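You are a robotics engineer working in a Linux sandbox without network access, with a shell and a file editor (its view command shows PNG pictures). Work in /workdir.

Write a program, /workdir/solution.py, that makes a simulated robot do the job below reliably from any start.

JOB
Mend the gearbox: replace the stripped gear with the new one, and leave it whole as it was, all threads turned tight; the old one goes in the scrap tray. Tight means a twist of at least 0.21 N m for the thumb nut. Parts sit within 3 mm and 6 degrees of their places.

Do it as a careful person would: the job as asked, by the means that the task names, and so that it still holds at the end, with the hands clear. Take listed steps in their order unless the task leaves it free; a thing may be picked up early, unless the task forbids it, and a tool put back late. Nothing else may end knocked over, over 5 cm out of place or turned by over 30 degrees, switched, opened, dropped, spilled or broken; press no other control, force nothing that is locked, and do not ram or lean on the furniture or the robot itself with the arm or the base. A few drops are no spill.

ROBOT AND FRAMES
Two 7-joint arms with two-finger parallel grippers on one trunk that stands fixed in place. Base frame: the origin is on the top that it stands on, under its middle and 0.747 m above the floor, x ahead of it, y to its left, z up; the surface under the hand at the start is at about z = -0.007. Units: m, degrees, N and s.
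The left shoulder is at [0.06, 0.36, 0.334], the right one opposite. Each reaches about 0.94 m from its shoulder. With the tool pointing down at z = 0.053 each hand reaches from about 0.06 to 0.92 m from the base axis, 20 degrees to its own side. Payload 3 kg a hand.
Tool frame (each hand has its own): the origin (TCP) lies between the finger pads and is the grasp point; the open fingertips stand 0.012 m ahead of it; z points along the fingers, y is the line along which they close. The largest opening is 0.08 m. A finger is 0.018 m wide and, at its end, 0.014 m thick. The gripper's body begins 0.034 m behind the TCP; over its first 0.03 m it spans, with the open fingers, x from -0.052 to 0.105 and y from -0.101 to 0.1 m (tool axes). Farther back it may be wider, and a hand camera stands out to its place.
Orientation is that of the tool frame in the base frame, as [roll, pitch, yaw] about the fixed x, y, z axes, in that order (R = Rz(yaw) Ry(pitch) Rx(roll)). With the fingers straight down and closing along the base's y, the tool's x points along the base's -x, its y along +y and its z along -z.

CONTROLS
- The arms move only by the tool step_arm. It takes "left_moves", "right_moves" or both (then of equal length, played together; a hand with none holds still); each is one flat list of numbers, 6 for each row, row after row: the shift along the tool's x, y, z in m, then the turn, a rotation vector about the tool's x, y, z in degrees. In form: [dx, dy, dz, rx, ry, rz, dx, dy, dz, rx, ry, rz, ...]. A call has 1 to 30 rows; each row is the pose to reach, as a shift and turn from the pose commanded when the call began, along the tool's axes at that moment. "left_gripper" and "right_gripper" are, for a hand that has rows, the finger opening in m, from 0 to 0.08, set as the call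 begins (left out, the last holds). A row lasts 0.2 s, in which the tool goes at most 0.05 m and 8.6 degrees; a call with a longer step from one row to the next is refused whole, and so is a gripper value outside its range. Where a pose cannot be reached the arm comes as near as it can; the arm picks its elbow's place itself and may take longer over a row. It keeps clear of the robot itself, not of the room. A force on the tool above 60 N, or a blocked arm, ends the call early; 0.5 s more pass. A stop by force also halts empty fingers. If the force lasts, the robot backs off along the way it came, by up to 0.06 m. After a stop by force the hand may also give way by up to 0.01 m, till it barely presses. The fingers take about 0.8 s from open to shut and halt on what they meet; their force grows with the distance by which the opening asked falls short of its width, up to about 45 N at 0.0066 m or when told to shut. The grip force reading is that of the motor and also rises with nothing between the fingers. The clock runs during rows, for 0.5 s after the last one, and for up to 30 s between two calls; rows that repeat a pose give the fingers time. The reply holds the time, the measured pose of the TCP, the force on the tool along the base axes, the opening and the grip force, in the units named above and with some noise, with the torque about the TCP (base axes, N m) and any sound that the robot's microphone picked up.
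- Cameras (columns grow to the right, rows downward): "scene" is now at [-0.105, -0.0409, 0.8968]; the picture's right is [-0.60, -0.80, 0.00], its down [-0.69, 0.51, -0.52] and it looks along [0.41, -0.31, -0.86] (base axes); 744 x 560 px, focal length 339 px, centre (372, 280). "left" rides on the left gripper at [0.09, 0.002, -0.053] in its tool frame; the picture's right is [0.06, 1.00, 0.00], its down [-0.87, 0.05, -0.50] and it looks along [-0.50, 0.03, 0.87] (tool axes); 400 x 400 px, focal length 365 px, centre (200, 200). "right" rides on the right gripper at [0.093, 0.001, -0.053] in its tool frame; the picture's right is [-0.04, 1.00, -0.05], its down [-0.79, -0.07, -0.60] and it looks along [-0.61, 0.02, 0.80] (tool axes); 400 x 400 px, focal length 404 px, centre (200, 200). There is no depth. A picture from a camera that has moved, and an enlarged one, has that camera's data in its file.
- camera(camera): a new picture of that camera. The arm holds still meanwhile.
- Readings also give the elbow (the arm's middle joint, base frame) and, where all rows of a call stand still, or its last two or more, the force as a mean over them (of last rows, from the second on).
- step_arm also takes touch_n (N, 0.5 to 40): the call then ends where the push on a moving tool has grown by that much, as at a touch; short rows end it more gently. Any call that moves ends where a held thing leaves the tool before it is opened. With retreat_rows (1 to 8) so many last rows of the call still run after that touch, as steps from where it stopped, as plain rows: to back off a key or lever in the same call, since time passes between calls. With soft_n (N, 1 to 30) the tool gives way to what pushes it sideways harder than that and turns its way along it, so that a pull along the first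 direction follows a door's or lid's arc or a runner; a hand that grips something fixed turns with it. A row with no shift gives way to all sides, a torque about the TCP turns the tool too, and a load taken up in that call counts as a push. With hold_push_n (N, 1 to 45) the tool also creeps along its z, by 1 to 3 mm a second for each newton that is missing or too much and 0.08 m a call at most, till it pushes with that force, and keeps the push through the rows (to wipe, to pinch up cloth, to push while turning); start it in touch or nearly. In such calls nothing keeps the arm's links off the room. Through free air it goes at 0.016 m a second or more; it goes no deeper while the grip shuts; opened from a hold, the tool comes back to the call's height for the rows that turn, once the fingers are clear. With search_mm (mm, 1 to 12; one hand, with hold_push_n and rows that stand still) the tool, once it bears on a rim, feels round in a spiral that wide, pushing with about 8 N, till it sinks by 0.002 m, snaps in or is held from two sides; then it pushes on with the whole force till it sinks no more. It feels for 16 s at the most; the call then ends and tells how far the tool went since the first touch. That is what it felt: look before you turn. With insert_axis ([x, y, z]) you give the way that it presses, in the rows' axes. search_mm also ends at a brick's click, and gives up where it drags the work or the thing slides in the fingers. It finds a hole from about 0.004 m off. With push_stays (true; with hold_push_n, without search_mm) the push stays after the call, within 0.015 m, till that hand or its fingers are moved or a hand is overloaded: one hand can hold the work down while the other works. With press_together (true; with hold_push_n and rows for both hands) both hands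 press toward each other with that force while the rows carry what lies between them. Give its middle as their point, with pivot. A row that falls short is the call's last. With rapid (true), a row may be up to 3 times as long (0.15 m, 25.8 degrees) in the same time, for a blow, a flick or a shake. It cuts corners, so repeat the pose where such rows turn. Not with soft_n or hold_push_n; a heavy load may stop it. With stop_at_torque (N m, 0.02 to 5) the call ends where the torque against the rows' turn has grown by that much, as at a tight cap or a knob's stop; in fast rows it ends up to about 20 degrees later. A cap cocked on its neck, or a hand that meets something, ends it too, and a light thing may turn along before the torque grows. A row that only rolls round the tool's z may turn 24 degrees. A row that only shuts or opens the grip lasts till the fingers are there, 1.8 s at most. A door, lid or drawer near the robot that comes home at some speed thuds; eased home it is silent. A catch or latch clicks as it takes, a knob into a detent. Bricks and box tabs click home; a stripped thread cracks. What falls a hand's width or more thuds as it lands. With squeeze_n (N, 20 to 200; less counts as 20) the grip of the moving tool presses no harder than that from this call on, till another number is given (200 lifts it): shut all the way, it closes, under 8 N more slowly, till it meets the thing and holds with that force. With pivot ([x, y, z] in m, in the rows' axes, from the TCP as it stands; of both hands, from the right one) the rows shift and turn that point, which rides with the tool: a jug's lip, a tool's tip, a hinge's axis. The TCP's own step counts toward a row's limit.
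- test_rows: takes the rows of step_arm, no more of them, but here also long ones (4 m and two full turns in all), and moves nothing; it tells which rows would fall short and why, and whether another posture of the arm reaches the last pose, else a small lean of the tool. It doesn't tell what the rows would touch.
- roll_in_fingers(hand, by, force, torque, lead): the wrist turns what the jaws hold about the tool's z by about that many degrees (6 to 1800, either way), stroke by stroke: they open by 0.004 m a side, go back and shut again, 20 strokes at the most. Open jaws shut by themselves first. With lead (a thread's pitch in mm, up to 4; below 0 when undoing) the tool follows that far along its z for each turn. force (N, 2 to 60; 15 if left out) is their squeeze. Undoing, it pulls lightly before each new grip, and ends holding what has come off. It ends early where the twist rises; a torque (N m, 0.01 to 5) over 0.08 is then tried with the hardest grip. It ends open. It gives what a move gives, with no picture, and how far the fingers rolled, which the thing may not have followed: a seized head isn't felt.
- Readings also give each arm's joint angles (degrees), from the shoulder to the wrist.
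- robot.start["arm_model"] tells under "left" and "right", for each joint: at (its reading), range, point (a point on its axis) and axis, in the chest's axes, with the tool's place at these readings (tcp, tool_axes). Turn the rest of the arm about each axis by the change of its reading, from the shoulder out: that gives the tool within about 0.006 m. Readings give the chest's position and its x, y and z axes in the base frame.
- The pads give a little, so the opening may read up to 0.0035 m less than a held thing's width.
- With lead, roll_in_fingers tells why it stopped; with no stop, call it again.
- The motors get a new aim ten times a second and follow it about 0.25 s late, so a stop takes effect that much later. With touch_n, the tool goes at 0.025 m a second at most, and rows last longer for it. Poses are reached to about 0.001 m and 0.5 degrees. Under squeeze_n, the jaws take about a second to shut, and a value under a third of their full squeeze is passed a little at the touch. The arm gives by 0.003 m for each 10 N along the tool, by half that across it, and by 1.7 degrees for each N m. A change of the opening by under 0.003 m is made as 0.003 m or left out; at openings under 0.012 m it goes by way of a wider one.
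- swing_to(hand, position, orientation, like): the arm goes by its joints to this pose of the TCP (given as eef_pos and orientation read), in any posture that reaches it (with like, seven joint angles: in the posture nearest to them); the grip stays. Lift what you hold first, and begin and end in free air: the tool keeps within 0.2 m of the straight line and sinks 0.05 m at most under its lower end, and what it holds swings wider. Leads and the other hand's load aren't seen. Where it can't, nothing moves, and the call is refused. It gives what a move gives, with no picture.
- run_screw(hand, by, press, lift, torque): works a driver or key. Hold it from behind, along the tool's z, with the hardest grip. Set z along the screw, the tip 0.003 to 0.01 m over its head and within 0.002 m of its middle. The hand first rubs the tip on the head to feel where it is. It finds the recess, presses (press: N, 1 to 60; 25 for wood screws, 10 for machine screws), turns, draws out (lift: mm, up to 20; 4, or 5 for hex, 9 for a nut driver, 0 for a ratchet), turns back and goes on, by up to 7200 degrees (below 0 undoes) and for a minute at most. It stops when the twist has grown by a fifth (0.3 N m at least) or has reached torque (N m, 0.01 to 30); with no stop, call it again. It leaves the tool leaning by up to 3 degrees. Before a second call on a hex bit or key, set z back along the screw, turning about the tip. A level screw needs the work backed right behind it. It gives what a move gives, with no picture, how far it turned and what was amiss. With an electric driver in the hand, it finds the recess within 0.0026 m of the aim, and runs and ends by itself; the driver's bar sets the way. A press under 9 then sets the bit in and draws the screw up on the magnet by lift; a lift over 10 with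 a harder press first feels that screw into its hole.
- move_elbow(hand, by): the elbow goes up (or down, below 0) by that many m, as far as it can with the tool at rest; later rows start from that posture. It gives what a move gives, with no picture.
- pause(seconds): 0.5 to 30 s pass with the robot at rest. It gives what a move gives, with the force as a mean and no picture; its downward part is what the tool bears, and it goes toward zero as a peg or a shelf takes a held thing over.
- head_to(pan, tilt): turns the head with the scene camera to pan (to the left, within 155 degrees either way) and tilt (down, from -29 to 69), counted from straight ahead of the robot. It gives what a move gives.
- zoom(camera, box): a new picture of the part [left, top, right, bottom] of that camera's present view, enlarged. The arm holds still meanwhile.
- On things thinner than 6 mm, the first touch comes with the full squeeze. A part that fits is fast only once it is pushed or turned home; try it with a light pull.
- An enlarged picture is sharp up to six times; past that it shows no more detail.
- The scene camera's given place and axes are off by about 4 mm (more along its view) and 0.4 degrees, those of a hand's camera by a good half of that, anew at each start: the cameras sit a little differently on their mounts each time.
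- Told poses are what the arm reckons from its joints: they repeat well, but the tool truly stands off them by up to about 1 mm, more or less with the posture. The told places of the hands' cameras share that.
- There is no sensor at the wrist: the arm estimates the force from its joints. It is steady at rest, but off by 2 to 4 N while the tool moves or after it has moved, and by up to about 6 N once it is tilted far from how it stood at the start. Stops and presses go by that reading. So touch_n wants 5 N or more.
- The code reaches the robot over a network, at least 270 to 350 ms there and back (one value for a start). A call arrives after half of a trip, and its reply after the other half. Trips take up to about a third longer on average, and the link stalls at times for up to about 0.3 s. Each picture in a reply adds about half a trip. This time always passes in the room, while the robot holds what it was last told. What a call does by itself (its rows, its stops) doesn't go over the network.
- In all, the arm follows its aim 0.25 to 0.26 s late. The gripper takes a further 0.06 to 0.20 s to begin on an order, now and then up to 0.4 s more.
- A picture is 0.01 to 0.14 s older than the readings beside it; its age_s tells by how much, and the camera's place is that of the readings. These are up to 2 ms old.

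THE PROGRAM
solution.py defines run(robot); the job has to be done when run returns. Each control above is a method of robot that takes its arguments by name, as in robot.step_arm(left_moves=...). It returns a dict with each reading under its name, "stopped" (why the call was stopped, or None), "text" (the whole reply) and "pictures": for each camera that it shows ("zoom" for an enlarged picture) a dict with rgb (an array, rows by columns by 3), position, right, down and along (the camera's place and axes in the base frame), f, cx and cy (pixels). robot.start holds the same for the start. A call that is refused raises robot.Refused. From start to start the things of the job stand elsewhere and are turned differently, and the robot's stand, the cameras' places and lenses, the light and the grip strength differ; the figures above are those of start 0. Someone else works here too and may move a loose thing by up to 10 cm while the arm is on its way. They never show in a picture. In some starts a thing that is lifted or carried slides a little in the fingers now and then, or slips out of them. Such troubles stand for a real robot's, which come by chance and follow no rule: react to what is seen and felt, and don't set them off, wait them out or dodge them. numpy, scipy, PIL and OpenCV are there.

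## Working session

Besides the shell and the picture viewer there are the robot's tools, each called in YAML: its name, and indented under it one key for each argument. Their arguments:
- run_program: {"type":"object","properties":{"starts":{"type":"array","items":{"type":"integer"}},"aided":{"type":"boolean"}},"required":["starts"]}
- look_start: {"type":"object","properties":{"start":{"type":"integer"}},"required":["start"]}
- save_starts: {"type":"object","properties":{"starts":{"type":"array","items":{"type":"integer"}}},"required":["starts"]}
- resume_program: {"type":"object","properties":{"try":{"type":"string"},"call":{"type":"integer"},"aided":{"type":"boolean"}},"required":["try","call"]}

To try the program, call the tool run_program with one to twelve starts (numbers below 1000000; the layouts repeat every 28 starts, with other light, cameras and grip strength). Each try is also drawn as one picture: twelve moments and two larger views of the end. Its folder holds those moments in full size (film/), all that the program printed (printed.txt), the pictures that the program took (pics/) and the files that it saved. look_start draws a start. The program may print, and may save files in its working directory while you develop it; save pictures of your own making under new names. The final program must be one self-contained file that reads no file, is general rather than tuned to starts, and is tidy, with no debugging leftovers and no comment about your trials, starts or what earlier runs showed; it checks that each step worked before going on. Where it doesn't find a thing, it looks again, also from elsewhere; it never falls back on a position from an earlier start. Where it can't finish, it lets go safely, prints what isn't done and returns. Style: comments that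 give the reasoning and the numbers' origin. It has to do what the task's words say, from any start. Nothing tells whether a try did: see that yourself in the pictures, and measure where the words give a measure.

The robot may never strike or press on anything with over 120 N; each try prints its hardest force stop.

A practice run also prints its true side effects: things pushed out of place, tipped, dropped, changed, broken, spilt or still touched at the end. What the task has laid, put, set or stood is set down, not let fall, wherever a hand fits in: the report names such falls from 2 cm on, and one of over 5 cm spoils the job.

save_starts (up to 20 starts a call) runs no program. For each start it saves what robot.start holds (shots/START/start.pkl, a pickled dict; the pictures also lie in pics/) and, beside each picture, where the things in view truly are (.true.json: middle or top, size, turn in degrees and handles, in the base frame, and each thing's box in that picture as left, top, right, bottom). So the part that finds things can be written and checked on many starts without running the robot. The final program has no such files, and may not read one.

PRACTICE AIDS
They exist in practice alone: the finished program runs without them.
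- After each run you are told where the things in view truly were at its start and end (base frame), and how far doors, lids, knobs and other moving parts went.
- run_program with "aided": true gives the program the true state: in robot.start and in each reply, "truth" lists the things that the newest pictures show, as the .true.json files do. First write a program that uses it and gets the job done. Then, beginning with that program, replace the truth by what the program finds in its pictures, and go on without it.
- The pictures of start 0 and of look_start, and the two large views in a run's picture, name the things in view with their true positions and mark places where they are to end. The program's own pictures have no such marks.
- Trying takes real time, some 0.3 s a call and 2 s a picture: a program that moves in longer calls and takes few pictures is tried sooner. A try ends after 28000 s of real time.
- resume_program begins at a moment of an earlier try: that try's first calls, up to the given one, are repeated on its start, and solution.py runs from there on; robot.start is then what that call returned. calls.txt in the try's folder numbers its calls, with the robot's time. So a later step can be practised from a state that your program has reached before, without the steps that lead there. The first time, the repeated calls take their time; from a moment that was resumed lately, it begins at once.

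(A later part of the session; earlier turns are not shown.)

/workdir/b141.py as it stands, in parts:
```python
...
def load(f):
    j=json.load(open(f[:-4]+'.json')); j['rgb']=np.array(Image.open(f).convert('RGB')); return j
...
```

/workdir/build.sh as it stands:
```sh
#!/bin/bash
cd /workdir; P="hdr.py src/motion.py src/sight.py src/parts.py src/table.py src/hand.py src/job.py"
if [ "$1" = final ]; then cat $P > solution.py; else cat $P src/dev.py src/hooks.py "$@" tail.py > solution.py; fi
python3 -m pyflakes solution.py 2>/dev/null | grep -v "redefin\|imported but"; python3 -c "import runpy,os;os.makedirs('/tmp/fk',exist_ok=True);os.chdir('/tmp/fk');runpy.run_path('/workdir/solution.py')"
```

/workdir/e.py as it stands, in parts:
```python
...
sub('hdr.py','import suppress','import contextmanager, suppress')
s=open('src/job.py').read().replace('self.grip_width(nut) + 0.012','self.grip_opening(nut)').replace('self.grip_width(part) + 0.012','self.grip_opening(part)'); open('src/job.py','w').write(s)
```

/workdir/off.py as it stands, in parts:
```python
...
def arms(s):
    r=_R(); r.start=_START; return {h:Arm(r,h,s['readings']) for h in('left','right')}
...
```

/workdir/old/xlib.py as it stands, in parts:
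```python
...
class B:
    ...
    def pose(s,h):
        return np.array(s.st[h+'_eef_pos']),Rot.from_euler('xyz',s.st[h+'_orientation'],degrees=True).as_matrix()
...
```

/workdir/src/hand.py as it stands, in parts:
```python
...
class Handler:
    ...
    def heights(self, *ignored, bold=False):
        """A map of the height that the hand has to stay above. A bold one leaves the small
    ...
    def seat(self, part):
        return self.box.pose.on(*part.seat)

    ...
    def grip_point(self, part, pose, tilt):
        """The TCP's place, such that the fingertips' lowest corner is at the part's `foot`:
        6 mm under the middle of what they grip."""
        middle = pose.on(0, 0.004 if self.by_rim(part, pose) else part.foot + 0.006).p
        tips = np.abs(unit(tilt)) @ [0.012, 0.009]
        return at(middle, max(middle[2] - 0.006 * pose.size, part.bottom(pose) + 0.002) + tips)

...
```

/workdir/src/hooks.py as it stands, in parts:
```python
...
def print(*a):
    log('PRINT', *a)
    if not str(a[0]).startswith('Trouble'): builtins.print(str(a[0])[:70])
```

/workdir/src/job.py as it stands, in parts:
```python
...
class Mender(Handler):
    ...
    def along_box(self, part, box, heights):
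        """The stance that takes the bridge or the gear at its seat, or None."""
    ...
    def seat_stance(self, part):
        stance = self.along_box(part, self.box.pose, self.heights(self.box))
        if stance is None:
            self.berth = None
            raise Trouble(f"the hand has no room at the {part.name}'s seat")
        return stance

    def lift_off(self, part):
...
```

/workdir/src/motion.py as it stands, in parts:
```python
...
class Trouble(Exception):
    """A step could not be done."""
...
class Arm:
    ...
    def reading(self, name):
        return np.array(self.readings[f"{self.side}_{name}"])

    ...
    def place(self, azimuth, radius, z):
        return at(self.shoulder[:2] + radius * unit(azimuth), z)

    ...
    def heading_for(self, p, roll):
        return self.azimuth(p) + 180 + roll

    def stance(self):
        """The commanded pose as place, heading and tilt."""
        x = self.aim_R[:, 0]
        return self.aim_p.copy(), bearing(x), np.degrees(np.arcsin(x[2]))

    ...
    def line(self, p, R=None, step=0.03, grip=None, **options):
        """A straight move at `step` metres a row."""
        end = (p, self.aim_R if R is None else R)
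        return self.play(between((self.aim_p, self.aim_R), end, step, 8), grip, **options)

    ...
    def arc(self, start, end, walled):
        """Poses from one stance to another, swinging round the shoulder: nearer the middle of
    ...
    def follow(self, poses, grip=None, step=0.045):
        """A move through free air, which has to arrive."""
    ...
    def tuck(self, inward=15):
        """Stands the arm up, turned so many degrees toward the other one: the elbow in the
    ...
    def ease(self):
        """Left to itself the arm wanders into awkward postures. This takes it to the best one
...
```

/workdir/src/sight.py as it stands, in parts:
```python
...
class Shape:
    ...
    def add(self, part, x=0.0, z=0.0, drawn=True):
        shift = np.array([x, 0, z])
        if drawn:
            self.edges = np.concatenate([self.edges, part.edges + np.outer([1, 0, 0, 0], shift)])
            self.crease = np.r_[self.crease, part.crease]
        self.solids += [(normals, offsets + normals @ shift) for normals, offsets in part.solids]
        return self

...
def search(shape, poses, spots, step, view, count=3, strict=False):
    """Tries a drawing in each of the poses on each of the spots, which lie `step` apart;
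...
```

View /tmp/m141.png

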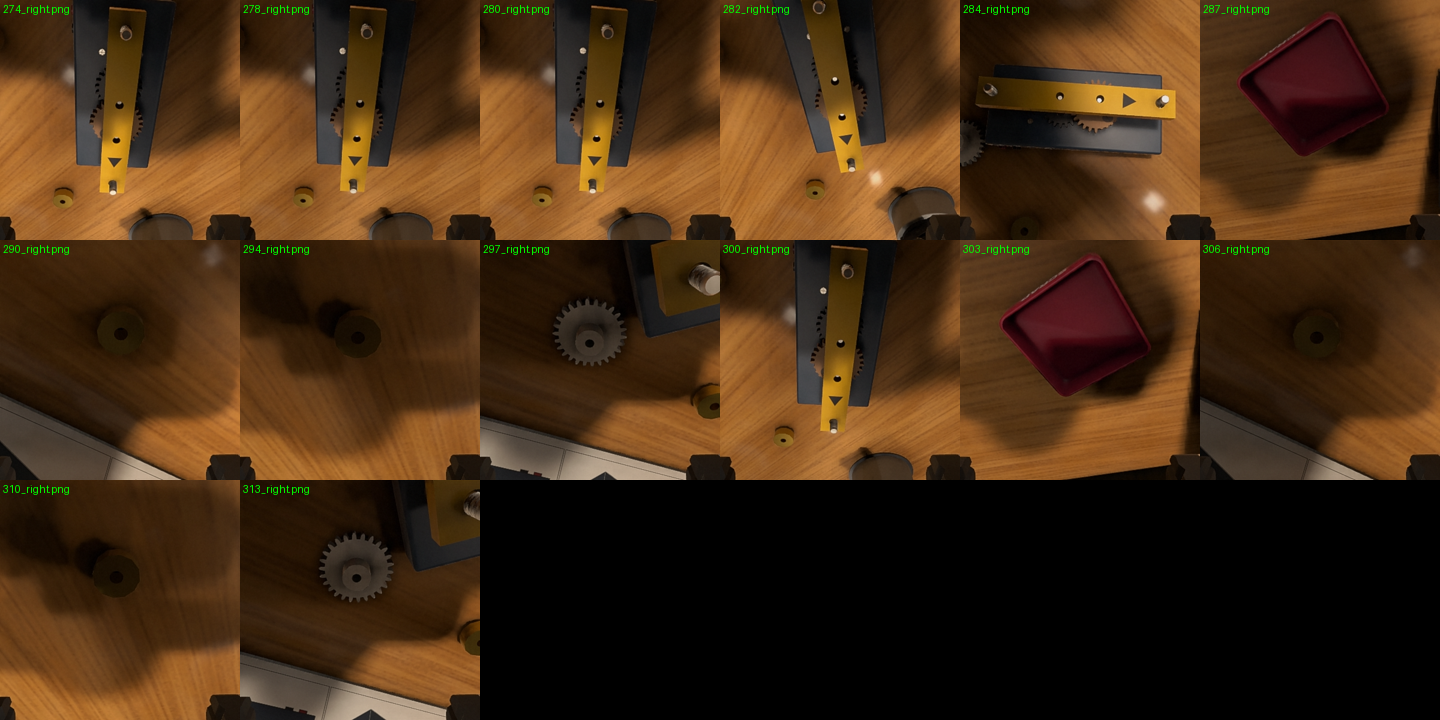

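```bash
cd /workdir && grep -n "STRETCH\|too_near" src/*.py | cut -c1-200; sed -n 150,272p src/motion.py
```

```text
src/motion.py:61:    STRETCH = (0.232, 0.69)
src/motion.py:124:    def too_near(self, p, R):
src/motion.py:125:        return self.radius(self.wrist(p, R)) < self.STRETCH[0]
src/motion.py:128:        return (not self.too_near(p, R) and length(self.wrist(p, R) - self.shoulder) < self.STRETCH[1]
src/motion.py:193:            while self.too_near(p, R):
            poses, grip = poses[len(rows):], None
        return None

    def resync(self, share=0.5):
        """Rows count from the commanded pose, which isn't told. In free air the measured
        pose scatters about it, so my reckoning of it is drawn part way there."""
        self.aim_p = self.aim_p + share * (self.p - self.aim_p)
        off = Rotation.from_matrix(self.aim_R.T @ self.R).as_rotvec()
        self.aim_R = self.aim_R @ Rotation.from_rotvec(share * off).as_matrix()

    def line(self, p, R=None, step=0.03, grip=None, **options):
        """A straight move at `step` metres a row."""
        end = (p, self.aim_R if R is None else R)
        return self.play(between((self.aim_p, self.aim_R), end, step, 8), grip, **options)

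    def jaws(self, opening, **options):
        self.play([(self.aim_p, self.aim_R)], opening, **options)

    def spin(self, angle, step=22.5, grip=None, z=None, **options):
        """Works the jaws, then goes to height z, then rolls anticlockwise by angle."""
        poses = [] if grip is None else [(self.aim_p, self.aim_R)]
        p = self.aim_p
        if z is not None:
            p = at(p, z)
            poses.append((p, self.aim_R))
        angle *= 0.99999  # so that half a turn fits into one call
        n = int(np.ceil(abs(angle) / step))
        poses += [(p, self.aim_R @ turn("z", -angle * i / n)) for i in range(1, n + 1)]
        return self.play(poses, grip, **options)

    def arc(self, start, end, walled):
        """Poses from one stance to another, swinging round the shoulder: nearer the middle of
        the arm's reach where a wall is in the way, and farther out where it would fold too far."""
        a, b = [np.array([self.azimuth(p), self.radius(p), p[2], self.roll_for(p, heading), tilt])
                for p, heading, tilt in (start, end)]
        d = b - a
        way = length([np.radians(d[0]) * max(a[1], b[1]), d[1], d[2]])
        n = int(max(way / 0.025, np.hypot(d[0] + d[3], d[4]) / 7.5)) + 1
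        poses = [(start[0], tool_axes(*start[1:]))]
        for azimuth, radius, z, roll, tilt in a + np.outer(np.arange(1, n) / n, d):
            p, R, middle = self.place(azimuth, radius, z), tool_axes(azimuth + 180 + roll, tilt), self.place(0, 0.4, z)
            while length(middle - p) > 0.01 and walled(p, R):
                p += 0.01 * (middle - p) / length(middle - p)
            while self.too_near(p, R):
                p = self.place(self.azimuth(p), self.radius(p) + 0.003, z)
            poses.append((p, R))
        return poses + [(end[0], tool_axes(*end[1:]))]

    def follow(self, poses, grip=None, step=0.045):
        """A move through free air, which has to arrive."""
        path = [(self.aim_p, self.aim_R)]
        for pose in poses:
            # Coming down on a thing at 12 mm a row, the arm stops at under 100 N.
            way = pose[0] - path[-1][0]
            sinking = pose[0][2] < 0.25 and way[2] < -0.012
            path += between(path[-1], pose, min(step, -0.012 * length(way) / way[2]) if sinking else step, 8.3)
        stopped = self.play(path[1:], grip)
        short = length(self.p - path[-1][0]) > 0.005 or abs(self.R - path[-1][1]).max() > 0.05
        self.resync(1.0 if short else 0.5)
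        if stopped:
            raise Trouble(f"the {self.side} arm was {stopped}")
        if short:
            raise OutOfReach(f"the {self.side} arm fell short of its place")

    def swing(self, p, R, like):
        """Goes to a pose by the joints; tells whether there was a way."""
        try:
            self.readings.update(self.robot.swing_to(
                hand=self.side, position=p.tolist(), like=[float(angle) for angle in like],
                orientation=Rotation.from_matrix(R).as_euler("xyz", degrees=True).tolist()))
        except self.robot.Refused:
            return False
        self.aim_p, self.aim_R = p, R
        if self.readings["stopped"]:
            self.resync(1.0)
        return True

    def tuck(self, inward=15):
        """Stands the arm up, turned so many degrees toward the other one: the elbow in the
        crane's plane, the hand high over all on the table."""
        azimuth = inward * self.inward
        self.line(at(self.aim_p, max(self.aim_p[2], 0.40)), step=0.04)
        self.resync(1.0)
        return self.swing(self.place(azimuth, 0.32, 0.56), tool_axes(azimuth + 180),
                          [self.sense * azimuth, -30, 0, 120, 0, 90, 0])

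    def unwind(self):
        """A wrist that has gone round the wrong way would soon be at its stop."""
        if abs(self.reading("joint angles")[4]) > 125:
            self.tuck(self.azimuth(self.p) * self.inward)

    def rates(self, joints):
        """How the tool shifts and turns with each joint, in this posture."""
        points, axes = np.array([*self.model["point"], self.model["tcp"]]), np.array(self.model["axis"], float)
        for i, angle in enumerate(joints - self.model["at"]):
            R = Rotation.from_rotvec(axes[i] * angle, degrees=True).as_matrix()
            points[i + 1:] = (points[i + 1:] - points[i]) @ R.T + points[i]
            axes[i + 1:] = axes[i + 1:] @ R.T
        return np.c_[np.cross(axes, points[-1] - points[:-1]), axes].T

    def awkwardness(self, joints):
        """Chiefly the joints' travel for a shift of the tool, in radians to the metre. It is
        5 or 6 in a good posture; from about 11 on, the arm may shudder against a hard thing."""
        to_stops = abs(joints - np.transpose(self.model["range"])).min(axis=0)
        return (np.linalg.norm(np.linalg.pinv(self.rates(joints))[:, :3], 2)
                + abs(joints[2]) / 25 + np.maximum(3 - to_stops / 2, 0).sum())

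    def ease(self):
        """Left to itself the arm wanders into awkward postures. This takes it to the best one
        nearby, the tool at rest, in stages of 32 degrees, in which the tool strays by 1 mm."""
        now, (low, high) = self.reading("joint angles"), np.transpose(self.model["range"])
        best, stages = self.awkwardness(now) - 1, []
        for way in np.outer((1, -1), np.linalg.svd(self.rates(now))[2][-1]):
            path = [now]
            while len(path) < 36 and np.all((path[-1] + 4 * way > low) & (path[-1] + 4 * way < high)):
                path.append(path[-1] + 4 * way)
                idle = np.linalg.svd(self.rates(path[-1]))[2][-1]  # the joints' move that leaves the tool alone
                way = idle * np.sign(idle @ way)
                if (cost := self.awkwardness(path[-1])) < best:
                    best, stages = cost, path[:0:-8][::-1]
        for like in stages:
            if not self.swing(self.aim_p, self.aim_R, like):
                break
```

```bash
cd /workdir && sed -n 52,75p src/motion.py; python3 - <<'E'
import glob,re,numpy as np
rows=[]
for f in glob.glob('runs/0[234]*/trace.txt'):
    for l in open(f):
        if 'step_arm' not in l: continue
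        m=re.search(r'\} (\[[^\]]*\]) (\[[^\]]*\]) \S+ \S+ \S+ \S+ (\[[^\]]*\]) (.*)',l)
        if not m: continue
        p,o,j=[np.array(eval(m.group(i))) for i in(1,2,3)]
        sh=(0.06,0.36) if 'left_moves' in l else (0.06,-0.36)
        if abs(abs(o[0])-180)<1 and abs(o[1])<1 and p[2]<0.14: rows.append((round(np.hypot(*(p[:2]-sh)),4),f.split('/')[1],l.split()[0],p[2],j.tolist(),m.group(4)[:80]))
rows.sort(); seen=set()
for r in rows:
    if r[1] not in seen and len(seen)<10: seen.add(r[1]); print(r)
E
```

```text
# ---------------------------------------------------------------- the arms

class Arm:
    """One arm, worked like a crane: its links stay near the upright plane through the
    shoulder. `roll` is the hand's turn against that plane, anticlockwise from above and
    0 with the camera toward the shoulder."""

    # Shoulder to wrist: 0.212 m with the elbow at its stop and 0.72 m stretched. Close
    # to either the arm throws its elbow to the side.
    STRETCH = (0.232, 0.69)

    def __init__(self, robot, side, readings):
        self.robot, self.side, self.readings = robot, side, readings
        self.model = model = robot.start["arm_model"][side]
        joints = np.array(model["point"])
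        self.shoulder = joints[0] + robot.start["chest position"]
        self.inward = -np.sign(self.shoulder[1])
        self.sense = np.sign(model["axis"][0][2])  # the left arm's joints count the other way
        wrist = np.array(model["tcp"]) - joints[5]
        self.hand_length = abs(wrist @ model["axis"][6])
        self.wrist_offset = np.sqrt(wrist @ wrist - self.hand_length ** 2)
        self.mid_roll = -self.sense * np.mean(model["range"][6])
        self.roll_span = np.ptp(model["range"][6]) / 2 - 25  # the elbow's place uses up some
        self.aim_p, self.aim_R = self.p, self.R
(np.float64(0.318), '038_start117', '636', np.float64(0.0923), [-23.7, -3.6, 10.4, 170.4, 2.3, 13.2, 14.1], '[]')
(np.float64(0.3195), '036_start31', '251', np.float64(0.0992), [54.5, -5.2, -2.0, 170.2, -1.7, 15.2, 4.2], '[]')
(np.float64(0.3197), '030_start89', '328', np.float64(0.0949), [-12.6, -4.1, -1.8, 170.1, -0.9, 14.2, 14.2], '[]')
(np.float64(0.3199), '041_start132', '327', np.float64(0.0999), [-45.9, -5.4, 4.9, 170.3, 1.6, 15.2, 72.8], '[]')
(np.float64(0.32), '030_start91', '306', np.float64(0.1047), [-5.4, -7.2, -26.9, 170.3, -10.6, 16.3, 5.4], '[]')
(np.float64(0.32), '036_start33', '422', np.float64(0.1042), [-4.2, -6.5, -0.1, 170.4, 0.0, 16.1, -41.0], '[]')
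(np.float64(0.32), '043_start141', '68', np.float64(0.0971), [31.5, -4.6, 6.3, 170.1, 0.4, 14.7, 34.1], '[]')
(np.float64(0.3201), '030_start83', '500', np.float64(0.125), [-15.8, -12.0, 13.9, 170.5, 6.9, 21.3, 3.6], '[]')
(np.float64(0.3201), '032_start61', '545', np.float64(0.1378), [1.2, -15.4, -16.6, 170.4, -10.5, 24.5, -81.4], '[]')
(np.float64(0.3201), '036_start55', '48', np.float64(0.1321), [31.7, -13.6, -8.1, 170.5, -4.1, 23.0, -84.2], '[]')
```

```bash
cd /workdir && cat tail.py && cat > /tmp/reach_t.py <<'E'
def _mend(self):
    for arm in self.arms: arm.tuck()
    arm = self.arms[0]
    for az, roll in ((-30, 42), (0, -40), (-10, 90)):
        p = arm.place(az, 0.34, 0.2); h = arm.heading_for(p, arm.mid_roll + roll)
        arm.follow(arm.arc(arm.stance(), (p, h, 0), lambda *a: False)); arm.ease()
        for r in (0.32, 0.315, 0.31):
            for z in (0.135, 0.085, 0.06, 0.135):
                q = arm.place(az, r, z); arm.line(q, step=0.004)
                print(az, r, z, np.round(1000 * (arm.p - q), 1), arm.reading("joint angles"))
Mender.mend = _mend
E
./build.sh /tmp/reach_t.py
```

```text
_run0=run
def run(robot):
    import traceback
    try: _run0(Spy(robot))
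    except Exception:
        log(traceback.format_exc()); builtins.print('CRASH')
```

run_program:
  starts: [141]
  aided: true

```text
start 141: the program ran to its end; ended at 148 s after 50 calls; force stops 0; side effects: none; picture: runs/044_start141/film.png
truly, at the start (base frame, m): gearbox housing middle [0.232, -0.221, 0.044], turned -164.0 degrees; step gear middle [0.246, -0.217, 0.049], turned -164.0 degrees; new gear middle [0.377, -0.169, 0.009], turned -55.0 degrees; gear bridge middle [0.232, -0.221, 0.071], turned -164.0 degrees; thumb nut middle [0.303, -0.201, 0.084], turned -164.0 degrees; thumb nut middle [0.161, -0.241, 0.086], turned 107.0 degrees; stripped gear middle [0.212, -0.226, 0.054], turned -164.0 degrees; scrap tray top [0.522, -0.417, 0.002], turned -63.0 degrees; gearbox leaflet middle [0.585, -0.063, 0.139], turned -81.0 degrees; scrap tray middle [0.522, -0.417, 0.012], turned -63.0 degrees
truly, at the end (base frame, m): gearbox housing middle [0.232, -0.221, 0.044], turned -164.0 degrees; step gear middle [0.246, -0.217, 0.049], turned -164.0 degrees; new gear middle [0.377, -0.169, 0.009], turned -55.0 degrees; gear bridge middle [0.232, -0.221, 0.071], turned -164.0 degrees; thumb nut middle [0.303, -0.201, 0.084], turned -164.0 degrees; thumb nut middle [0.161, -0.241, 0.086], turned 107.0 degrees; stripped gear middle [0.212, -0.226, 0.054], turned -164.0 degrees; scrap tray middle [0.522, -0.417, 0.012], turned -63.0 degrees; gearbox leaflet middle [0.585, -0.063, 0.139], turned -81.0 degrees
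-30
-30
-30
-30
-30
-30
-30
-30
-30
-30
-30
-30
0
0
0
0
0
0
0
0
0
0
0
0
-10
-10
-10
-10
-10
-10
-10
-10
-10
-10
-10
-10
```

```bash
cd /workdir && grep step_arm runs/044_start141/trace.txt | sed -E 's/.*\} //' | awk '{print $1,$2,$7,$8}' | tail -39 | python3 -c "
import sys,numpy as np
for l in sys.stdin:
    w=l.split(); p=eval(w[0]); print(round(np.hypot(p[0]-.06,p[1]+.36),4),p[2],w[1],w[2])" | awk 'NR%13>8||NR%13<3'
```

```text
0.3397 0.1997 [179.8,0.2,-122.8] [8.7,-30.6,-44.3,163.7,-30.6,43.8,-65.3]
0.3202 0.1348 [179.8,0.1,-122.9] [-29.0,-14.1,-1.3,170.4,-0.5,23.8,-86.9]
0.3147 0.135 [179.9,0.1,-122.9] [-29.8,-15.2,-0.3,171.4,0.1,23.9,-87.3]
0.3097 0.1346 [179.9,0.1,-122.9] [-29.8,-16.0,-0.4,172.3,0.0,23.8,-87.2]
0.3096 0.0853 [179.8,0.1,-122.9] [-29.2,-2.7,-0.9,171.6,0.3,11.2,-87.5]
0.3099 0.06 [179.9,0.1,-122.9] [-29.1,4.5,-0.5,170.6,1.4,5.1,-88.2]
0.3094 0.1349 [179.8,0.1,-122.9] [-29.0,-16.0,-1.3,172.3,-0.6,23.9,-86.8]
0.3398 0.2007 [-179.9,-0.3,-175.3] [-22.1,-25.6,25.4,164.6,16.4,40.3,-16.3]
0.3201 0.1349 [-180.0,-0.3,-175.1] [0.3,-14.1,-0.3,170.3,-0.2,24.1,-4.7]
0.3148 0.1354 [-180.0,-0.3,-175.1] [0.3,-15.2,-0.4,171.3,-0.3,24.1,-4.7]
0.31 0.135 [-180.0,-0.3,-175.1] [0.3,-15.9,-0.4,172.1,-0.3,24.1,-4.8]
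0.3103 0.0852 [-180.0,-0.3,-175.1] [0.4,-2.6,-0.4,171.4,-0.2,11.4,-4.8]
0.3098 0.0598 [-180.0,-0.3,-175.1] [0.3,4.5,-0.4,170.5,0.1,5.3,-5.0]
0.3096 0.1351 [-180.0,-0.3,-175.1] [0.3,-16.0,-0.5,172.2,-0.3,24.1,-4.8]
0.3403 0.2003 [180.0,0.1,-54.9] [14.7,-26.2,-28.5,164.6,-18.8,40.4,-121.8]
0.3194 0.1346 [180.0,0.1,-55.0] [-9.9,-14.2,-0.1,170.6,0.0,23.7,-135.0]
0.3145 0.1348 [180.0,0.0,-55.0] [-8.8,-15.1,-1.3,171.5,-0.8,23.7,-134.4]
0.31 0.1342 [180.0,0.1,-55.0] [-8.9,-15.9,-1.4,172.3,-0.9,23.6,-134.4]
0.3103 0.0847 [180.0,0.0,-55.0] [-8.1,-2.5,-2.0,171.6,-0.3,10.9,-134.8]
0.3098 0.0598 [180.0,0.0,-55.0] [-8.2,4.5,-1.4,170.6,1.4,4.9,-136.0]
0.3094 0.1347 [180.0,0.0,-55.0] [-10.7,-16.0,0.9,172.4,0.7,23.7,-135.5]
```

```bash
cd /workdir && python3 - <<'E'
p='src/job.py'; s=open(p).read()
old='''        stance = self.along_box(part, self.box.pose, self.heights(self.box))
        if stance is None:
            self.berth = None
            raise Trouble(f"the hand has no room at the {part.name}'s seat")
        return stance
'''
new='''        """After a nudge, the heading that suited the gearbox's berth will still do."""
        for box in (self.box.pose, self.berth):
            if stance := self.along_box(part, box, self.heights(self.box)):
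                return self.grip_point(part, self.seat(part), 0), stance[1] + self.box.pose.yaw - box.yaw, 0
        self.berth = None
        raise Trouble(f"the hand has no room at the {part.name}'s seat")
'''
assert old in s; open(p,'w').write(s.replace(old,new))
E
grep -n "berth\|seat_stance" src/job.py | cut -c1-150
```

```text
15:        self.berth = None  # where the hand last had room to work on it
199:            self.berth = self.box.pose
200:        return self.berth is not None and self.off_by(self.box.pose, self.berth) < 0.01
318:        self.berth = None
358:            berth = self.box.pose
359:            goals = self.places(lambda goal: self.off_by(goal, berth) > 0.03 and free(goal), 0.04, 5)
362:            self.park(self.table.patch(self.box.hull(berth), 0.03))
655:    def seat_stance(self, part):
656:        """After a nudge, the heading that suited the gearbox's berth will still do."""
657:        for box in (self.box.pose, self.berth):
660:        self.berth = None
672:            p, heading, tilt = self.seat_stance(part)
788:        self.offer(part, STUD_TOP if part is self.bridge else SHAFT_TOP, self.seat_stance(part)[1])
868:                        self.berth = None
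```

```bash
cd /workdir && ./build.sh final && python3 lint.py; awk 'length>120' solution.py | wc -l; md5sum solution.py; cp -r src old/src_045
```

```text
unused [('run', 2287), ('_', 539)]
undefined {'trouble'}
self attrs {'_replace'}
ways_to_lie {'self'}
by_rim {'self'}
0
060830d20d4718c3f62877e2875d915c  solution.py
```

run_program:
  starts: [146,147,148,149,150,151,152,153,154,155,156,157]

```text
start 146: the program ran to its end; ended at 1713 s after 920 calls; force stops 0; side effects: none; picture: runs/045_start146/film.png
truly, at the start (base frame, m): gearbox housing middle [0.215, 0.199, 0.036], turned -70.0 degrees; step gear middle [0.21, 0.213, 0.041], turned -70.0 degrees; new gear middle [0.289, 0.029, 0.001], turned -4.0 degrees; gear bridge middle [0.215, 0.199, 0.063], turned -70.0 degrees; thumb nut middle [0.189, 0.268, 0.079], turned -116.0 degrees; thumb nut middle [0.241, 0.13, 0.079], turned 177.0 degrees; stripped gear middle [0.222, 0.18, 0.046], turned -70.0 degrees; scrap tray top [0.268, -0.11, -0.005], turned -30.0 degrees; gearbox leaflet middle [0.483, 0.274, 0.122], turned -73.0 degrees
truly, at the end (base frame, m): gearbox housing middle [0.216, 0.197, 0.036], turned -70.0 degrees; step gear middle [0.211, 0.211, 0.041], turned -70.0 degrees; new gear middle [0.224, 0.178, 0.046], turned 180.0 degrees; gear bridge middle [0.217, 0.196, 0.063], turned -70.0 degrees; thumb nut middle [0.191, 0.266, 0.077], turned 70.0 degrees; thumb nut middle [0.242, 0.128, 0.077], turned 12.0 degrees; stripped gear middle [0.267, -0.11, 0.005], turned -86.0 degrees; scrap tray top [0.268, -0.11, -0.005], turned -30.0 degrees
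truly, parts that move: motor pinion turns from 0 (shut) to 360 (open) degrees: 0 at the start, 0 to 0 on the way, 0 at the end
The gearbox is mended; its nuts took 0.31 and 0.33 N m.

start 147: the program ran to its end; ended at 1273 s after 611 calls; force stops 0; side effects: none; picture: runs/045_start147/film.png
truly, at the start (base frame, m): gearbox housing middle [0.265, -0.357, 0.044], turned -155.0 degrees; step gear middle [0.279, -0.351, 0.049], turned -155.0 degrees; new gear middle [0.342, -0.505, 0.007], turned 144.0 degrees; gear bridge middle [0.265, -0.357, 0.072], turned -155.0 degrees; thumb nut middle [0.334, -0.325, 0.086], turned 80.0 degrees; stripped gear middle [0.246, -0.366, 0.054], turned -155.0 degrees; gearbox leaflet middle [0.583, -0.268, 0.121], turned -89.0 degrees
truly, at the end (base frame, m): gearbox housing middle [0.267, -0.357, 0.044], turned -156.0 degrees; step gear middle [0.281, -0.35, 0.049], turned -156.0 degrees; new gear middle [0.248, -0.366, 0.054], turned -142.0 degrees; gear bridge middle [0.267, -0.357, 0.072], turned -156.0 degrees; thumb nut middle [0.336, -0.325, 0.085], turned -3.0 degrees; thumb nut middle [0.555, -0.49, 0.005], turned -103.0 degrees; stripped gear middle [0.363, -0.631, 0.011], turned 178.0 degrees; scrap tray top [0.363, -0.631, 0.001], turned -85.0 degrees
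truly, parts that move: motor pinion turns from 0 (shut) to 360 (open) degrees: 0 at the start, 0 to 0 on the way, 0 at the end
Trouble in putting the second nut on: there is no room to take the thumb nut
Trouble in putting the second nut on: there is no room to take the thumb nut
Trouble in putting the second nut on: there is no room to take the thumb nut
Trouble in putting the second nut on: there is no room to take the thumb nut
Trouble in putting the second nut on: there is no room to take the thumb nut
Trouble in putting the second nut on: there is no room to take the thumb nut
Not done: putting the second nut on; leaving the gearbox in its place, with its nuts tight

start 148: the program ran to its end; ended at 1644 s after 805 calls; force stops 0; side effects: none; picture: runs/045_start148/film.png
truly, at the start (base frame, m): gearbox housing middle [0.318, -0.329, 0.043], turned -84.0 degrees; step gear middle [0.317, -0.314, 0.048], turned -84.0 degrees; new gear middle [0.282, -0.551, 0.007], turned -152.0 degrees; gear bridge middle [0.318, -0.329, 0.07], turned -84.0 degrees; thumb nut middle [0.31, -0.255, 0.085], turned 145.0 degrees; thumb nut middle [0.326, -0.404, 0.085], turned 127.0 degrees; stripped gear middle [0.321, -0.35, 0.053], turned -84.0 degrees; scrap tray top [0.332, -0.692, 0.0], turned -55.0 degrees; gearbox leaflet middle [0.586, -0.493, 0.136], turned -85.0 degrees; scrap tray middle [0.332, -0.692, 0.01], turned -55.0 degrees; control board middle [0.288, 0.116, 0.007], turned -87.0 degrees; junior robot leaflet middle [0.557, 0.384, 0.136], turned -75.0 degrees; wheel motor middle [0.341, 0.243, 0.022], turned -91.0 degrees
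truly, at the end (base frame, m): gearbox housing middle [0.318, -0.328, 0.043], turned -84.0 degrees; step gear middle [0.317, -0.313, 0.048], turned -84.0 degrees; new gear middle [0.32, -0.349, 0.053], turned -57.0 degrees; gear bridge middle [0.318, -0.328, 0.07], turned -84.0 degrees; thumb nut middle [0.311, -0.254, 0.084], turned 153.0 degrees; thumb nut middle [0.326, -0.403, 0.084], turned 53.0 degrees; stripped gear middle [0.331, -0.689, 0.01], turned 170.0 degrees; scrap tray top [0.332, -0.692, 0.0], turned -55.0 degrees
truly, parts that move: motor pinion turns from 0 (shut) to 360 (open) degrees: 0 at the start, 0 to 0 on the way, 0 at the end
The gearbox is mended; its nuts took 0.61 and 0.48 N m.

start 149: the program ran to its end; ended at 1323 s after 712 calls; force stops 0; side effects: none; picture: runs/045_start149/film.png
truly, at the start (base frame, m): gearbox housing middle [0.45, -0.339, 0.041], turned -104.0 degrees; step gear middle [0.454, -0.324, 0.046], turned -104.0 degrees; new gear middle [0.327, -0.538, 0.004], turned 104.0 degrees; gear bridge middle [0.45, -0.339, 0.069], turned -104.0 degrees; thumb nut middle [0.469, -0.264, 0.084], turned 173.0 degrees; thumb nut middle [0.432, -0.414, 0.084], turned -176.0 degrees; stripped gear middle [0.445, -0.36, 0.051], turned -104.0 degrees; scrap tray top [0.503, -0.549, -0.003], turned -79.0 degrees; gearbox leaflet middle [0.63, -0.18, 0.126], turned -80.0 degrees; scrap tray middle [0.503, -0.549, 0.007], turned -79.0 degrees
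truly, at the end (base frame, m): gearbox housing middle [0.45, -0.339, 0.041], turned -104.0 degrees; step gear middle [0.454, -0.324, 0.046], turned -104.0 degrees; new gear middle [0.445, -0.359, 0.051], turned 173.0 degrees; gear bridge middle [0.451, -0.338, 0.069], turned -104.0 degrees; thumb nut middle [0.469, -0.264, 0.083], turned 92.0 degrees; thumb nut middle [0.431, -0.413, 0.083], turned 116.0 degrees; stripped gear middle [0.503, -0.55, 0.008], turned -164.0 degrees; scrap tray top [0.503, -0.549, -0.003], turned -79.0 degrees
truly, parts that move: motor pinion turns from 0 (shut) to 360 (open) degrees: 0 at the start, 0 to 0 on the way, 0 at the end
The gearbox is mended; its nuts took 0.29 and 0.50 N m.

start 150: the program ran to its end; ended at 1368 s after 692 calls; force stops 0; side effects: none; picture: runs/045_start150/film.png
truly, at the start (base frame, m): gearbox housing middle [0.185, -0.04, 0.042], turned -83.0 degrees; step gear middle [0.183, -0.025, 0.047], turned -83.0 degrees; new gear middle [0.351, -0.087, 0.006], turned -71.0 degrees; gear bridge middle [0.185, -0.04, 0.069], turned -83.0 degrees; thumb nut middle [0.176, 0.034, 0.084], turned -118.0 degrees; thumb nut middle [0.194, -0.113, 0.082], turned -83.0 degrees; stripped gear middle [0.187, -0.06, 0.051], turned -83.0 degrees; scrap tray top [0.275, -0.3, 0.0], turned -14.0 degrees; gearbox leaflet middle [0.588, -0.073, 0.134], turned -96.0 degrees; scrap tray middle [0.275, -0.3, 0.011], turned -14.0 degrees
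truly, at the end (base frame, m): gearbox housing middle [0.184, -0.039, 0.042], turned -84.0 degrees; step gear middle [0.183, -0.025, 0.047], turned -84.0 degrees; new gear middle [0.186, -0.06, 0.051], turned -1.0 degrees; gear bridge middle [0.185, -0.039, 0.069], turned -84.0 degrees; thumb nut middle [0.177, 0.034, 0.082], turned -82.0 degrees; thumb nut middle [0.192, -0.113, 0.082], turned 103.0 degrees; stripped gear middle [0.287, -0.299, 0.011], turned -140.0 degrees; scrap tray top [0.275, -0.3, 0.0], turned -14.0 degrees
truly, parts that move: motor pinion turns from 0 (shut) to 360 (open) degrees: 0 at the start, 0 to 0 on the way, 0 at the end
The gearbox is mended; its nuts took 0.40 and 0.45 N m.

start 151: the program ran to its end; ended at 1251 s after 605 calls; force stops 0; side effects: none; picture: runs/045_start151/film.png
truly, at the start (base frame, m): gearbox housing middle [0.418, -0.32, 0.043], turned -96.0 degrees; step gear middle [0.419, -0.306, 0.048], turned -96.0 degrees; new gear middle [0.422, -0.649, 0.009], turned 94.0 degrees; gear bridge middle [0.418, -0.32, 0.069], turned -96.0 degrees; thumb nut middle [0.425, -0.25, 0.082], turned -96.0 degrees; thumb nut middle [0.411, -0.391, 0.085], turned -76.0 degrees; stripped gear middle [0.416, -0.34, 0.052], turned -96.0 degrees; scrap tray top [0.315, -0.654, 0.003], turned 16.0 degrees; gearbox leaflet middle [0.644, -0.461, 0.134], turned -84.0 degrees; motor pinion middle [0.422, -0.276, 0.038], turned to 0.0 degrees (shut 0.0, open 360.0); scrap tray middle [0.315, -0.654, 0.013], turned 16.0 degrees
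truly, at the end (base frame, m): gearbox housing middle [0.418, -0.322, 0.043], turned -96.0 degrees; step gear middle [0.42, -0.307, 0.048], turned -96.0 degrees; new gear middle [0.416, -0.341, 0.052], turned 180.0 degrees; gear bridge middle [0.419, -0.321, 0.069], turned -97.0 degrees; thumb nut middle [0.426, -0.251, 0.082], turned 106.0 degrees; thumb nut middle [0.41, -0.392, 0.082], turned -171.0 degrees; stripped gear middle [0.315, -0.651, 0.013], turned 172.0 degrees; scrap tray top [0.315, -0.654, 0.003], turned 16.0 degrees
truly, parts that move: motor pinion turns from 0 (shut) to 360 (open) degrees: 0 at the start, 0 to 0 on the way, 0 at the end
The gearbox is mended; its nuts took 0.39 and 0.54 N m.

start 152: the program ran to its end; ended at 1368 s after 699 calls; force stops 0; side effects: none; picture: runs/045_start152/film.png
truly, at the start (base frame, m): gearbox housing middle [0.34, -0.29, 0.045], turned -99.0 degrees; step gear middle [0.343, -0.273, 0.051], turned -99.0 degrees; gear bridge middle [0.34, -0.29, 0.075], turned -99.0 degrees; thumb nut middle [0.353, -0.209, 0.093], turned -170.0 degrees; thumb nut middle [0.328, -0.371, 0.09], turned -99.0 degrees; stripped gear middle [0.337, -0.312, 0.056], turned -99.0 degrees; gearbox leaflet middle [0.547, -0.414, 0.134], turned -88.0 degrees; scrap tray middle [0.259, -0.514, 0.009], turned -9.0 degrees; motor pinion middle [0.348, -0.239, 0.039], turned to 0.0 degrees (shut 0.0, open 360.0)
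truly, at the end (base frame, m): gearbox housing middle [0.339, -0.288, 0.045], turned -100.0 degrees; step gear middle [0.342, -0.272, 0.051], turned -98.0 degrees; new gear middle [0.335, -0.31, 0.056], turned 105.0 degrees; gear bridge middle [0.339, -0.287, 0.075], turned -100.0 degrees; thumb nut middle [0.354, -0.207, 0.09], turned 13.0 degrees; thumb nut middle [0.324, -0.368, 0.09], turned 117.0 degrees; stripped gear middle [0.261, -0.515, 0.01], turned 141.0 degrees; scrap tray top [0.259, -0.514, -0.001], turned -9.0 degrees
truly, parts that move: motor pinion turns from 0 (shut) to 360 (open) degrees: 0 at the start, 0 to 0 on the way, -0 at the end
The gearbox is mended; its nuts took 0.53 and 0.80 N m.

start 153: the program ran to its end; ended at 1423 s after 710 calls; force stops 0; side effects: none; picture: runs/045_start153/film.png
truly, at the start (base frame, m): gearbox housing middle [0.281, -0.274, 0.045], turned -50.0 degrees; step gear middle [0.271, -0.262, 0.05], turned -50.0 degrees; new gear middle [0.411, -0.208, 0.007], turned -179.0 degrees; gear bridge middle [0.281, -0.274, 0.074], turned -50.0 degrees; thumb nut middle [0.23, -0.213, 0.089], turned -50.0 degrees; thumb nut middle [0.332, -0.336, 0.089], turned -50.0 degrees; stripped gear middle [0.295, -0.291, 0.055], turned -50.0 degrees; scrap tray top [0.29, -0.488, 0.0], turned -106.0 degrees; gearbox leaflet middle [0.592, -0.14, 0.137], turned -92.0 degrees; scrap tray middle [0.29, -0.488, 0.011], turned -106.0 degrees
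truly, at the end (base frame, m): gearbox housing middle [0.281, -0.274, 0.045], turned -51.0 degrees; step gear middle [0.271, -0.261, 0.05], turned -51.0 degrees; new gear middle [0.295, -0.291, 0.055], turned -93.0 degrees; gear bridge middle [0.281, -0.273, 0.074], turned -51.0 degrees; thumb nut middle [0.231, -0.212, 0.089], turned 135.0 degrees; thumb nut middle [0.331, -0.335, 0.089], turned -179.0 degrees; stripped gear middle [0.292, -0.489, 0.011], turned -8.0 degrees; scrap tray top [0.29, -0.488, 0.0], turned -106.0 degrees
truly, parts that move: motor pinion turns from 0 (shut) to 360 (open) degrees: -0 at the start, -0 to -0 on the way, 0 at the end
The gearbox is mended; its nuts took 0.43 and 0.48 N m.

start 154: the program ran to its end; ended at 1613 s after 836 calls; force stops 0; side effects: none; picture: runs/045_start154/film.png
truly, at the start (base frame, m): gearbox housing middle [0.222, -0.203, 0.045], turned -49.0 degrees; step gear middle [0.211, -0.19, 0.05], turned -49.0 degrees; new gear middle [0.264, -0.435, 0.006], turned 43.0 degrees; gear bridge middle [0.222, -0.203, 0.075], turned -49.0 degrees; thumb nut middle [0.169, -0.141, 0.092], turned -31.0 degrees; thumb nut middle [0.276, -0.265, 0.092], turned 118.0 degrees; stripped gear middle [0.237, -0.22, 0.056], turned -49.0 degrees; gearbox leaflet middle [0.534, -0.405, 0.132], turned -96.0 degrees
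truly, at the end (base frame, m): gearbox housing middle [0.222, -0.203, 0.045], turned -50.0 degrees; step gear middle [0.212, -0.19, 0.05], turned -50.0 degrees; new gear middle [0.237, -0.22, 0.056], turned -175.0 degrees; gear bridge middle [0.222, -0.202, 0.075], turned -50.0 degrees; thumb nut middle [0.17, -0.14, 0.09], turned 60.0 degrees; thumb nut middle [0.275, -0.265, 0.09], turned 110.0 degrees
truly, parts that move: motor pinion turns from 0 (shut) to 360 (open) degrees: 0 at the start, 0 to 0 on the way, 0 at the end
The gearbox is mended; its nuts took 0.48 and 0.64 N m.

start 155: the program ran to its end; ended at 1459 s after 729 calls; force stops 0; side effects: none; picture: runs/045_start155/film.png
truly, at the start (base frame, m): gearbox housing middle [0.397, -0.326, 0.039], turned -35.0 degrees; step gear middle [0.385, -0.317, 0.044], turned -35.0 degrees; gear bridge middle [0.397, -0.326, 0.067], turned -35.0 degrees; thumb nut middle [0.336, -0.283, 0.081], turned 142.0 degrees; thumb nut middle [0.459, -0.37, 0.081], turned 77.0 degrees; stripped gear middle [0.415, -0.338, 0.049], turned -35.0 degrees; scrap tray top [0.433, -0.656, -0.004], turned 138.0 degrees; gearbox leaflet middle [0.65, -0.552, 0.13], turned -87.0 degrees; scrap tray middle [0.433, -0.656, 0.006], turned 138.0 degrees; wheel motor middle [0.325, 0.181, 0.018], turned -86.0 degrees; control board middle [0.269, 0.087, 0.002], turned -111.0 degrees; junior robot leaflet middle [0.522, 0.356, 0.13], turned -77.0 degrees
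truly, at the end (base frame, m): gearbox housing middle [0.396, -0.326, 0.039], turned -35.0 degrees; step gear middle [0.384, -0.317, 0.044], turned -35.0 degrees; new gear middle [0.414, -0.338, 0.049], turned -133.0 degrees; gear bridge middle [0.397, -0.325, 0.067], turned -35.0 degrees; thumb nut middle [0.335, -0.283, 0.08], turned 146.0 degrees; thumb nut middle [0.458, -0.369, 0.08], turned 90.0 degrees; stripped gear middle [0.435, -0.651, 0.006], turned -178.0 degrees; scrap tray top [0.433, -0.656, -0.004], turned 138.0 degrees
truly, parts that move: motor pinion turns from 0 (shut) to 360 (open) degrees: 0 at the start, 0 to 0 on the way, 0 at the end
The gearbox is mended; its nuts took 0.51 and 0.46 N m.

start 156: the program ran to its end; ended at 1423 s after 705 calls; force stops 0; side effects: none; picture: runs/045_start156/film.png
truly, at the start (base frame, m): gearbox housing middle [0.38, -0.318, 0.04], turned -63.0 degrees; step gear middle [0.373, -0.305, 0.045], turned -63.0 degrees; new gear middle [0.451, -0.562, 0.005], turned 11.0 degrees; gear bridge middle [0.38, -0.318, 0.067], turned -63.0 degrees; thumb nut middle [0.346, -0.253, 0.08], turned -63.0 degrees; thumb nut middle [0.413, -0.383, 0.081], turned -157.0 degrees; stripped gear middle [0.389, -0.336, 0.049], turned -63.0 degrees; scrap tray top [0.46, -0.697, -0.001], turned -77.0 degrees; motor pinion middle [0.358, -0.277, 0.034], turned to 0.0 degrees (shut 0.0, open 360.0); gearbox leaflet middle [0.59, -0.3, 0.133], turned -84.0 degrees; scrap tray middle [0.46, -0.697, 0.009], turned -77.0 degrees; control board middle [0.24, 0.059, 0.005], turned -121.0 degrees; wheel motor middle [0.313, 0.191, 0.02], turned -85.0 degrees
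truly, at the end (base frame, m): gearbox housing middle [0.381, -0.319, 0.04], turned -63.0 degrees; step gear middle [0.375, -0.306, 0.045], turned -63.0 degrees; new gear middle [0.39, -0.337, 0.049], turned 103.0 degrees; gear bridge middle [0.381, -0.319, 0.067], turned -63.0 degrees; thumb nut middle [0.348, -0.253, 0.08], turned 27.0 degrees; thumb nut middle [0.414, -0.384, 0.08], turned -149.0 degrees; stripped gear middle [0.46, -0.699, 0.009], turned -180.0 degrees; scrap tray top [0.46, -0.697, -0.001], turned -77.0 degrees
truly, parts that move: motor pinion turns from 0 (shut) to 360 (open) degrees: 0 at the start, 0 to 0 on the way, 0 at the end
The gearbox is mended; its nuts took 0.55 and 0.69 N m.

start 157: the program ran to its end; ended at 1695 s after 841 calls; force stops 0; side effects: none; picture: runs/045_start157/film.png
truly, at the start (base frame, m): gearbox housing middle [0.169, -0.165, 0.041], turned -47.0 degrees; step gear middle [0.159, -0.154, 0.046], turned -47.0 degrees; new gear middle [0.338, -0.241, 0.006], turned 177.0 degrees; gear bridge middle [0.169, -0.165, 0.068], turned -47.0 degrees; thumb nut middle [0.119, -0.112, 0.082], turned 75.0 degrees; thumb nut middle [0.22, -0.218, 0.084], turned -72.0 degrees; stripped gear middle [0.183, -0.18, 0.051], turned -47.0 degrees; scrap tray top [0.346, -0.371, 0.0], turned -71.0 degrees; gearbox leaflet middle [0.551, 0.007, 0.133], turned -89.0 degrees; scrap tray middle [0.346, -0.371, 0.01], turned -71.0 degrees
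truly, at the end (base frame, m): gearbox housing middle [0.168, -0.165, 0.041], turned -47.0 degrees; step gear middle [0.158, -0.154, 0.046], turned -47.0 degrees; new gear middle [0.182, -0.179, 0.051], turned 9.0 degrees; gear bridge middle [0.168, -0.164, 0.068], turned -47.0 degrees; thumb nut middle [0.118, -0.111, 0.082], turned 65.0 degrees; thumb nut middle [0.218, -0.218, 0.082], turned 174.0 degrees; stripped gear middle [0.346, -0.371, 0.01], turned -101.0 degrees; scrap tray top [0.346, -0.371, 0.0], turned -71.0 degrees
truly, parts that move: motor pinion turns from 0 (shut) to 360 (open) degrees: 0 at the start, 0 to 0 on the way, -0 at the end
The gearbox is mended; its nuts took 0.60 and 0.60 N m.
```

```bash
cd /workdir && ls runs/045_start147/film; ls runs/045_start147/pics/*.png | sed 's/.*\///; s/_right.png//' | tr '\n' ' '; python3 - <<'E'
import glob,json,numpy as np
from PIL import Image, ImageDraw
out=[]
for f in sorted(glob.glob('/workdir/runs/045_start147/pics/*.png')):
    k=json.load(open(f[:-4]+'.json'))
    v=np.array([0.555,-0.49,0.005])-k['position']; z=v@k['along']
    if z<=0: continue
    u=k['cx']+k['f']*(v@k['right'])/z; w=k['cy']+k['f']*(v@k['down'])/z
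    if 10<u<2*k['cx']-10 and 10<w<2*k['cy']-10: out.append((f,u,w,z))
print([(o[0].split('/')[-1][:3],round(o[3],2)) for o in out])
E
```

```text
00_0s.png
01_38s.png
02_86s.png
03_142s.png
04_202s.png
05_301s.png
06_418s.png
07_579s.png
08_792s.png
09_927s.png
10_1091s.png
11_1273s.png
000_left.png 000 000_scene.png 007_scene.png 008_zoom.png 009_zoom.png 011_zoom.png 016 019 024 033 037 041 043 046 048 051 053 056 060 062 067 069 085 087 091 093 097 099 101 104 106 108 111 113 115 118 134 139 167 168 170 178 192 196 227 228 230 237 242 244 254 256 261 265 271 273 276 279 283 285 292 295 299 302 308 311 313 316 318 322 326 333 335 337 341 343 348 351 361 390 394 398 403 407 411 415 420 424 428 433 437 441 445 449 454 458 465 472 476 480 484 490 500 513 516 518 520 522 528 530 532 534 536 544 551 553 555 562 568 571 573 575 580 584 586 589 591 593 595 597 599 601 603 605 608 610 612 614 618 620 622 624 630 633 635 637 642 654 664 [('000', np.float64(1.18)), ('007', np.float64(1.09)), ('011', np.float64(1.09)), ('019', np.float64(0.48)), ('043', np.float64(0.42)), ('069', np.float64(0.28)), ('085', np.float64(0.35)), ('087', np.float64(0.33)), ('091', np.float64(0.32)), ('097', np.float64(0.42)), ('104', np.float64(0.25)), ('106', np.float64(0.34)), ('108', np.float64(0.38)), ('118', np.float64(0.35)), ('178', np.float64(0.35)), ('192', np.float64(0.25)), ('196', np.float64(0.26)), ('237', np.float64(0.35)), ('256', np.float64(0.35)), ('276', np.float64(0.27)), ('292', np.float64(0.26)), ('308', np.float64(0.35)), ('311', np.float64(0.28)), ('333', np.float64(0.35)), ('335', np.float64(0.35)), ('361', np.float64(0.35)), ('516', np.float64(0.35)), ('518', np.float64(0.35)), ('534', np.float64(0.29)), ('536', np.float64(0.15)), ('544', np.float64(0.19)), ('551', np.float64(0.35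)), ('562', np.float64(0.15)), ('568', np.float64(0.35)), ('575', np.float64(0.15)), ('580', np.float64(0.35)), ('584', np.float64(0.31)), ('589', np.float64(0.42)), ('595', np.float64(0.25)), ('597', np.float64(0.34)), ('599', np.float64(0.38)), ('608', np.float64(0.35)), ('614', np.float64(0.15)), ('618', np.float64(0.35)), ('624', np.float64(0.15)), ('630', np.float64(0.35)), ('637', np.float64(0.15)), ('642', np.float64(0.35))]
```

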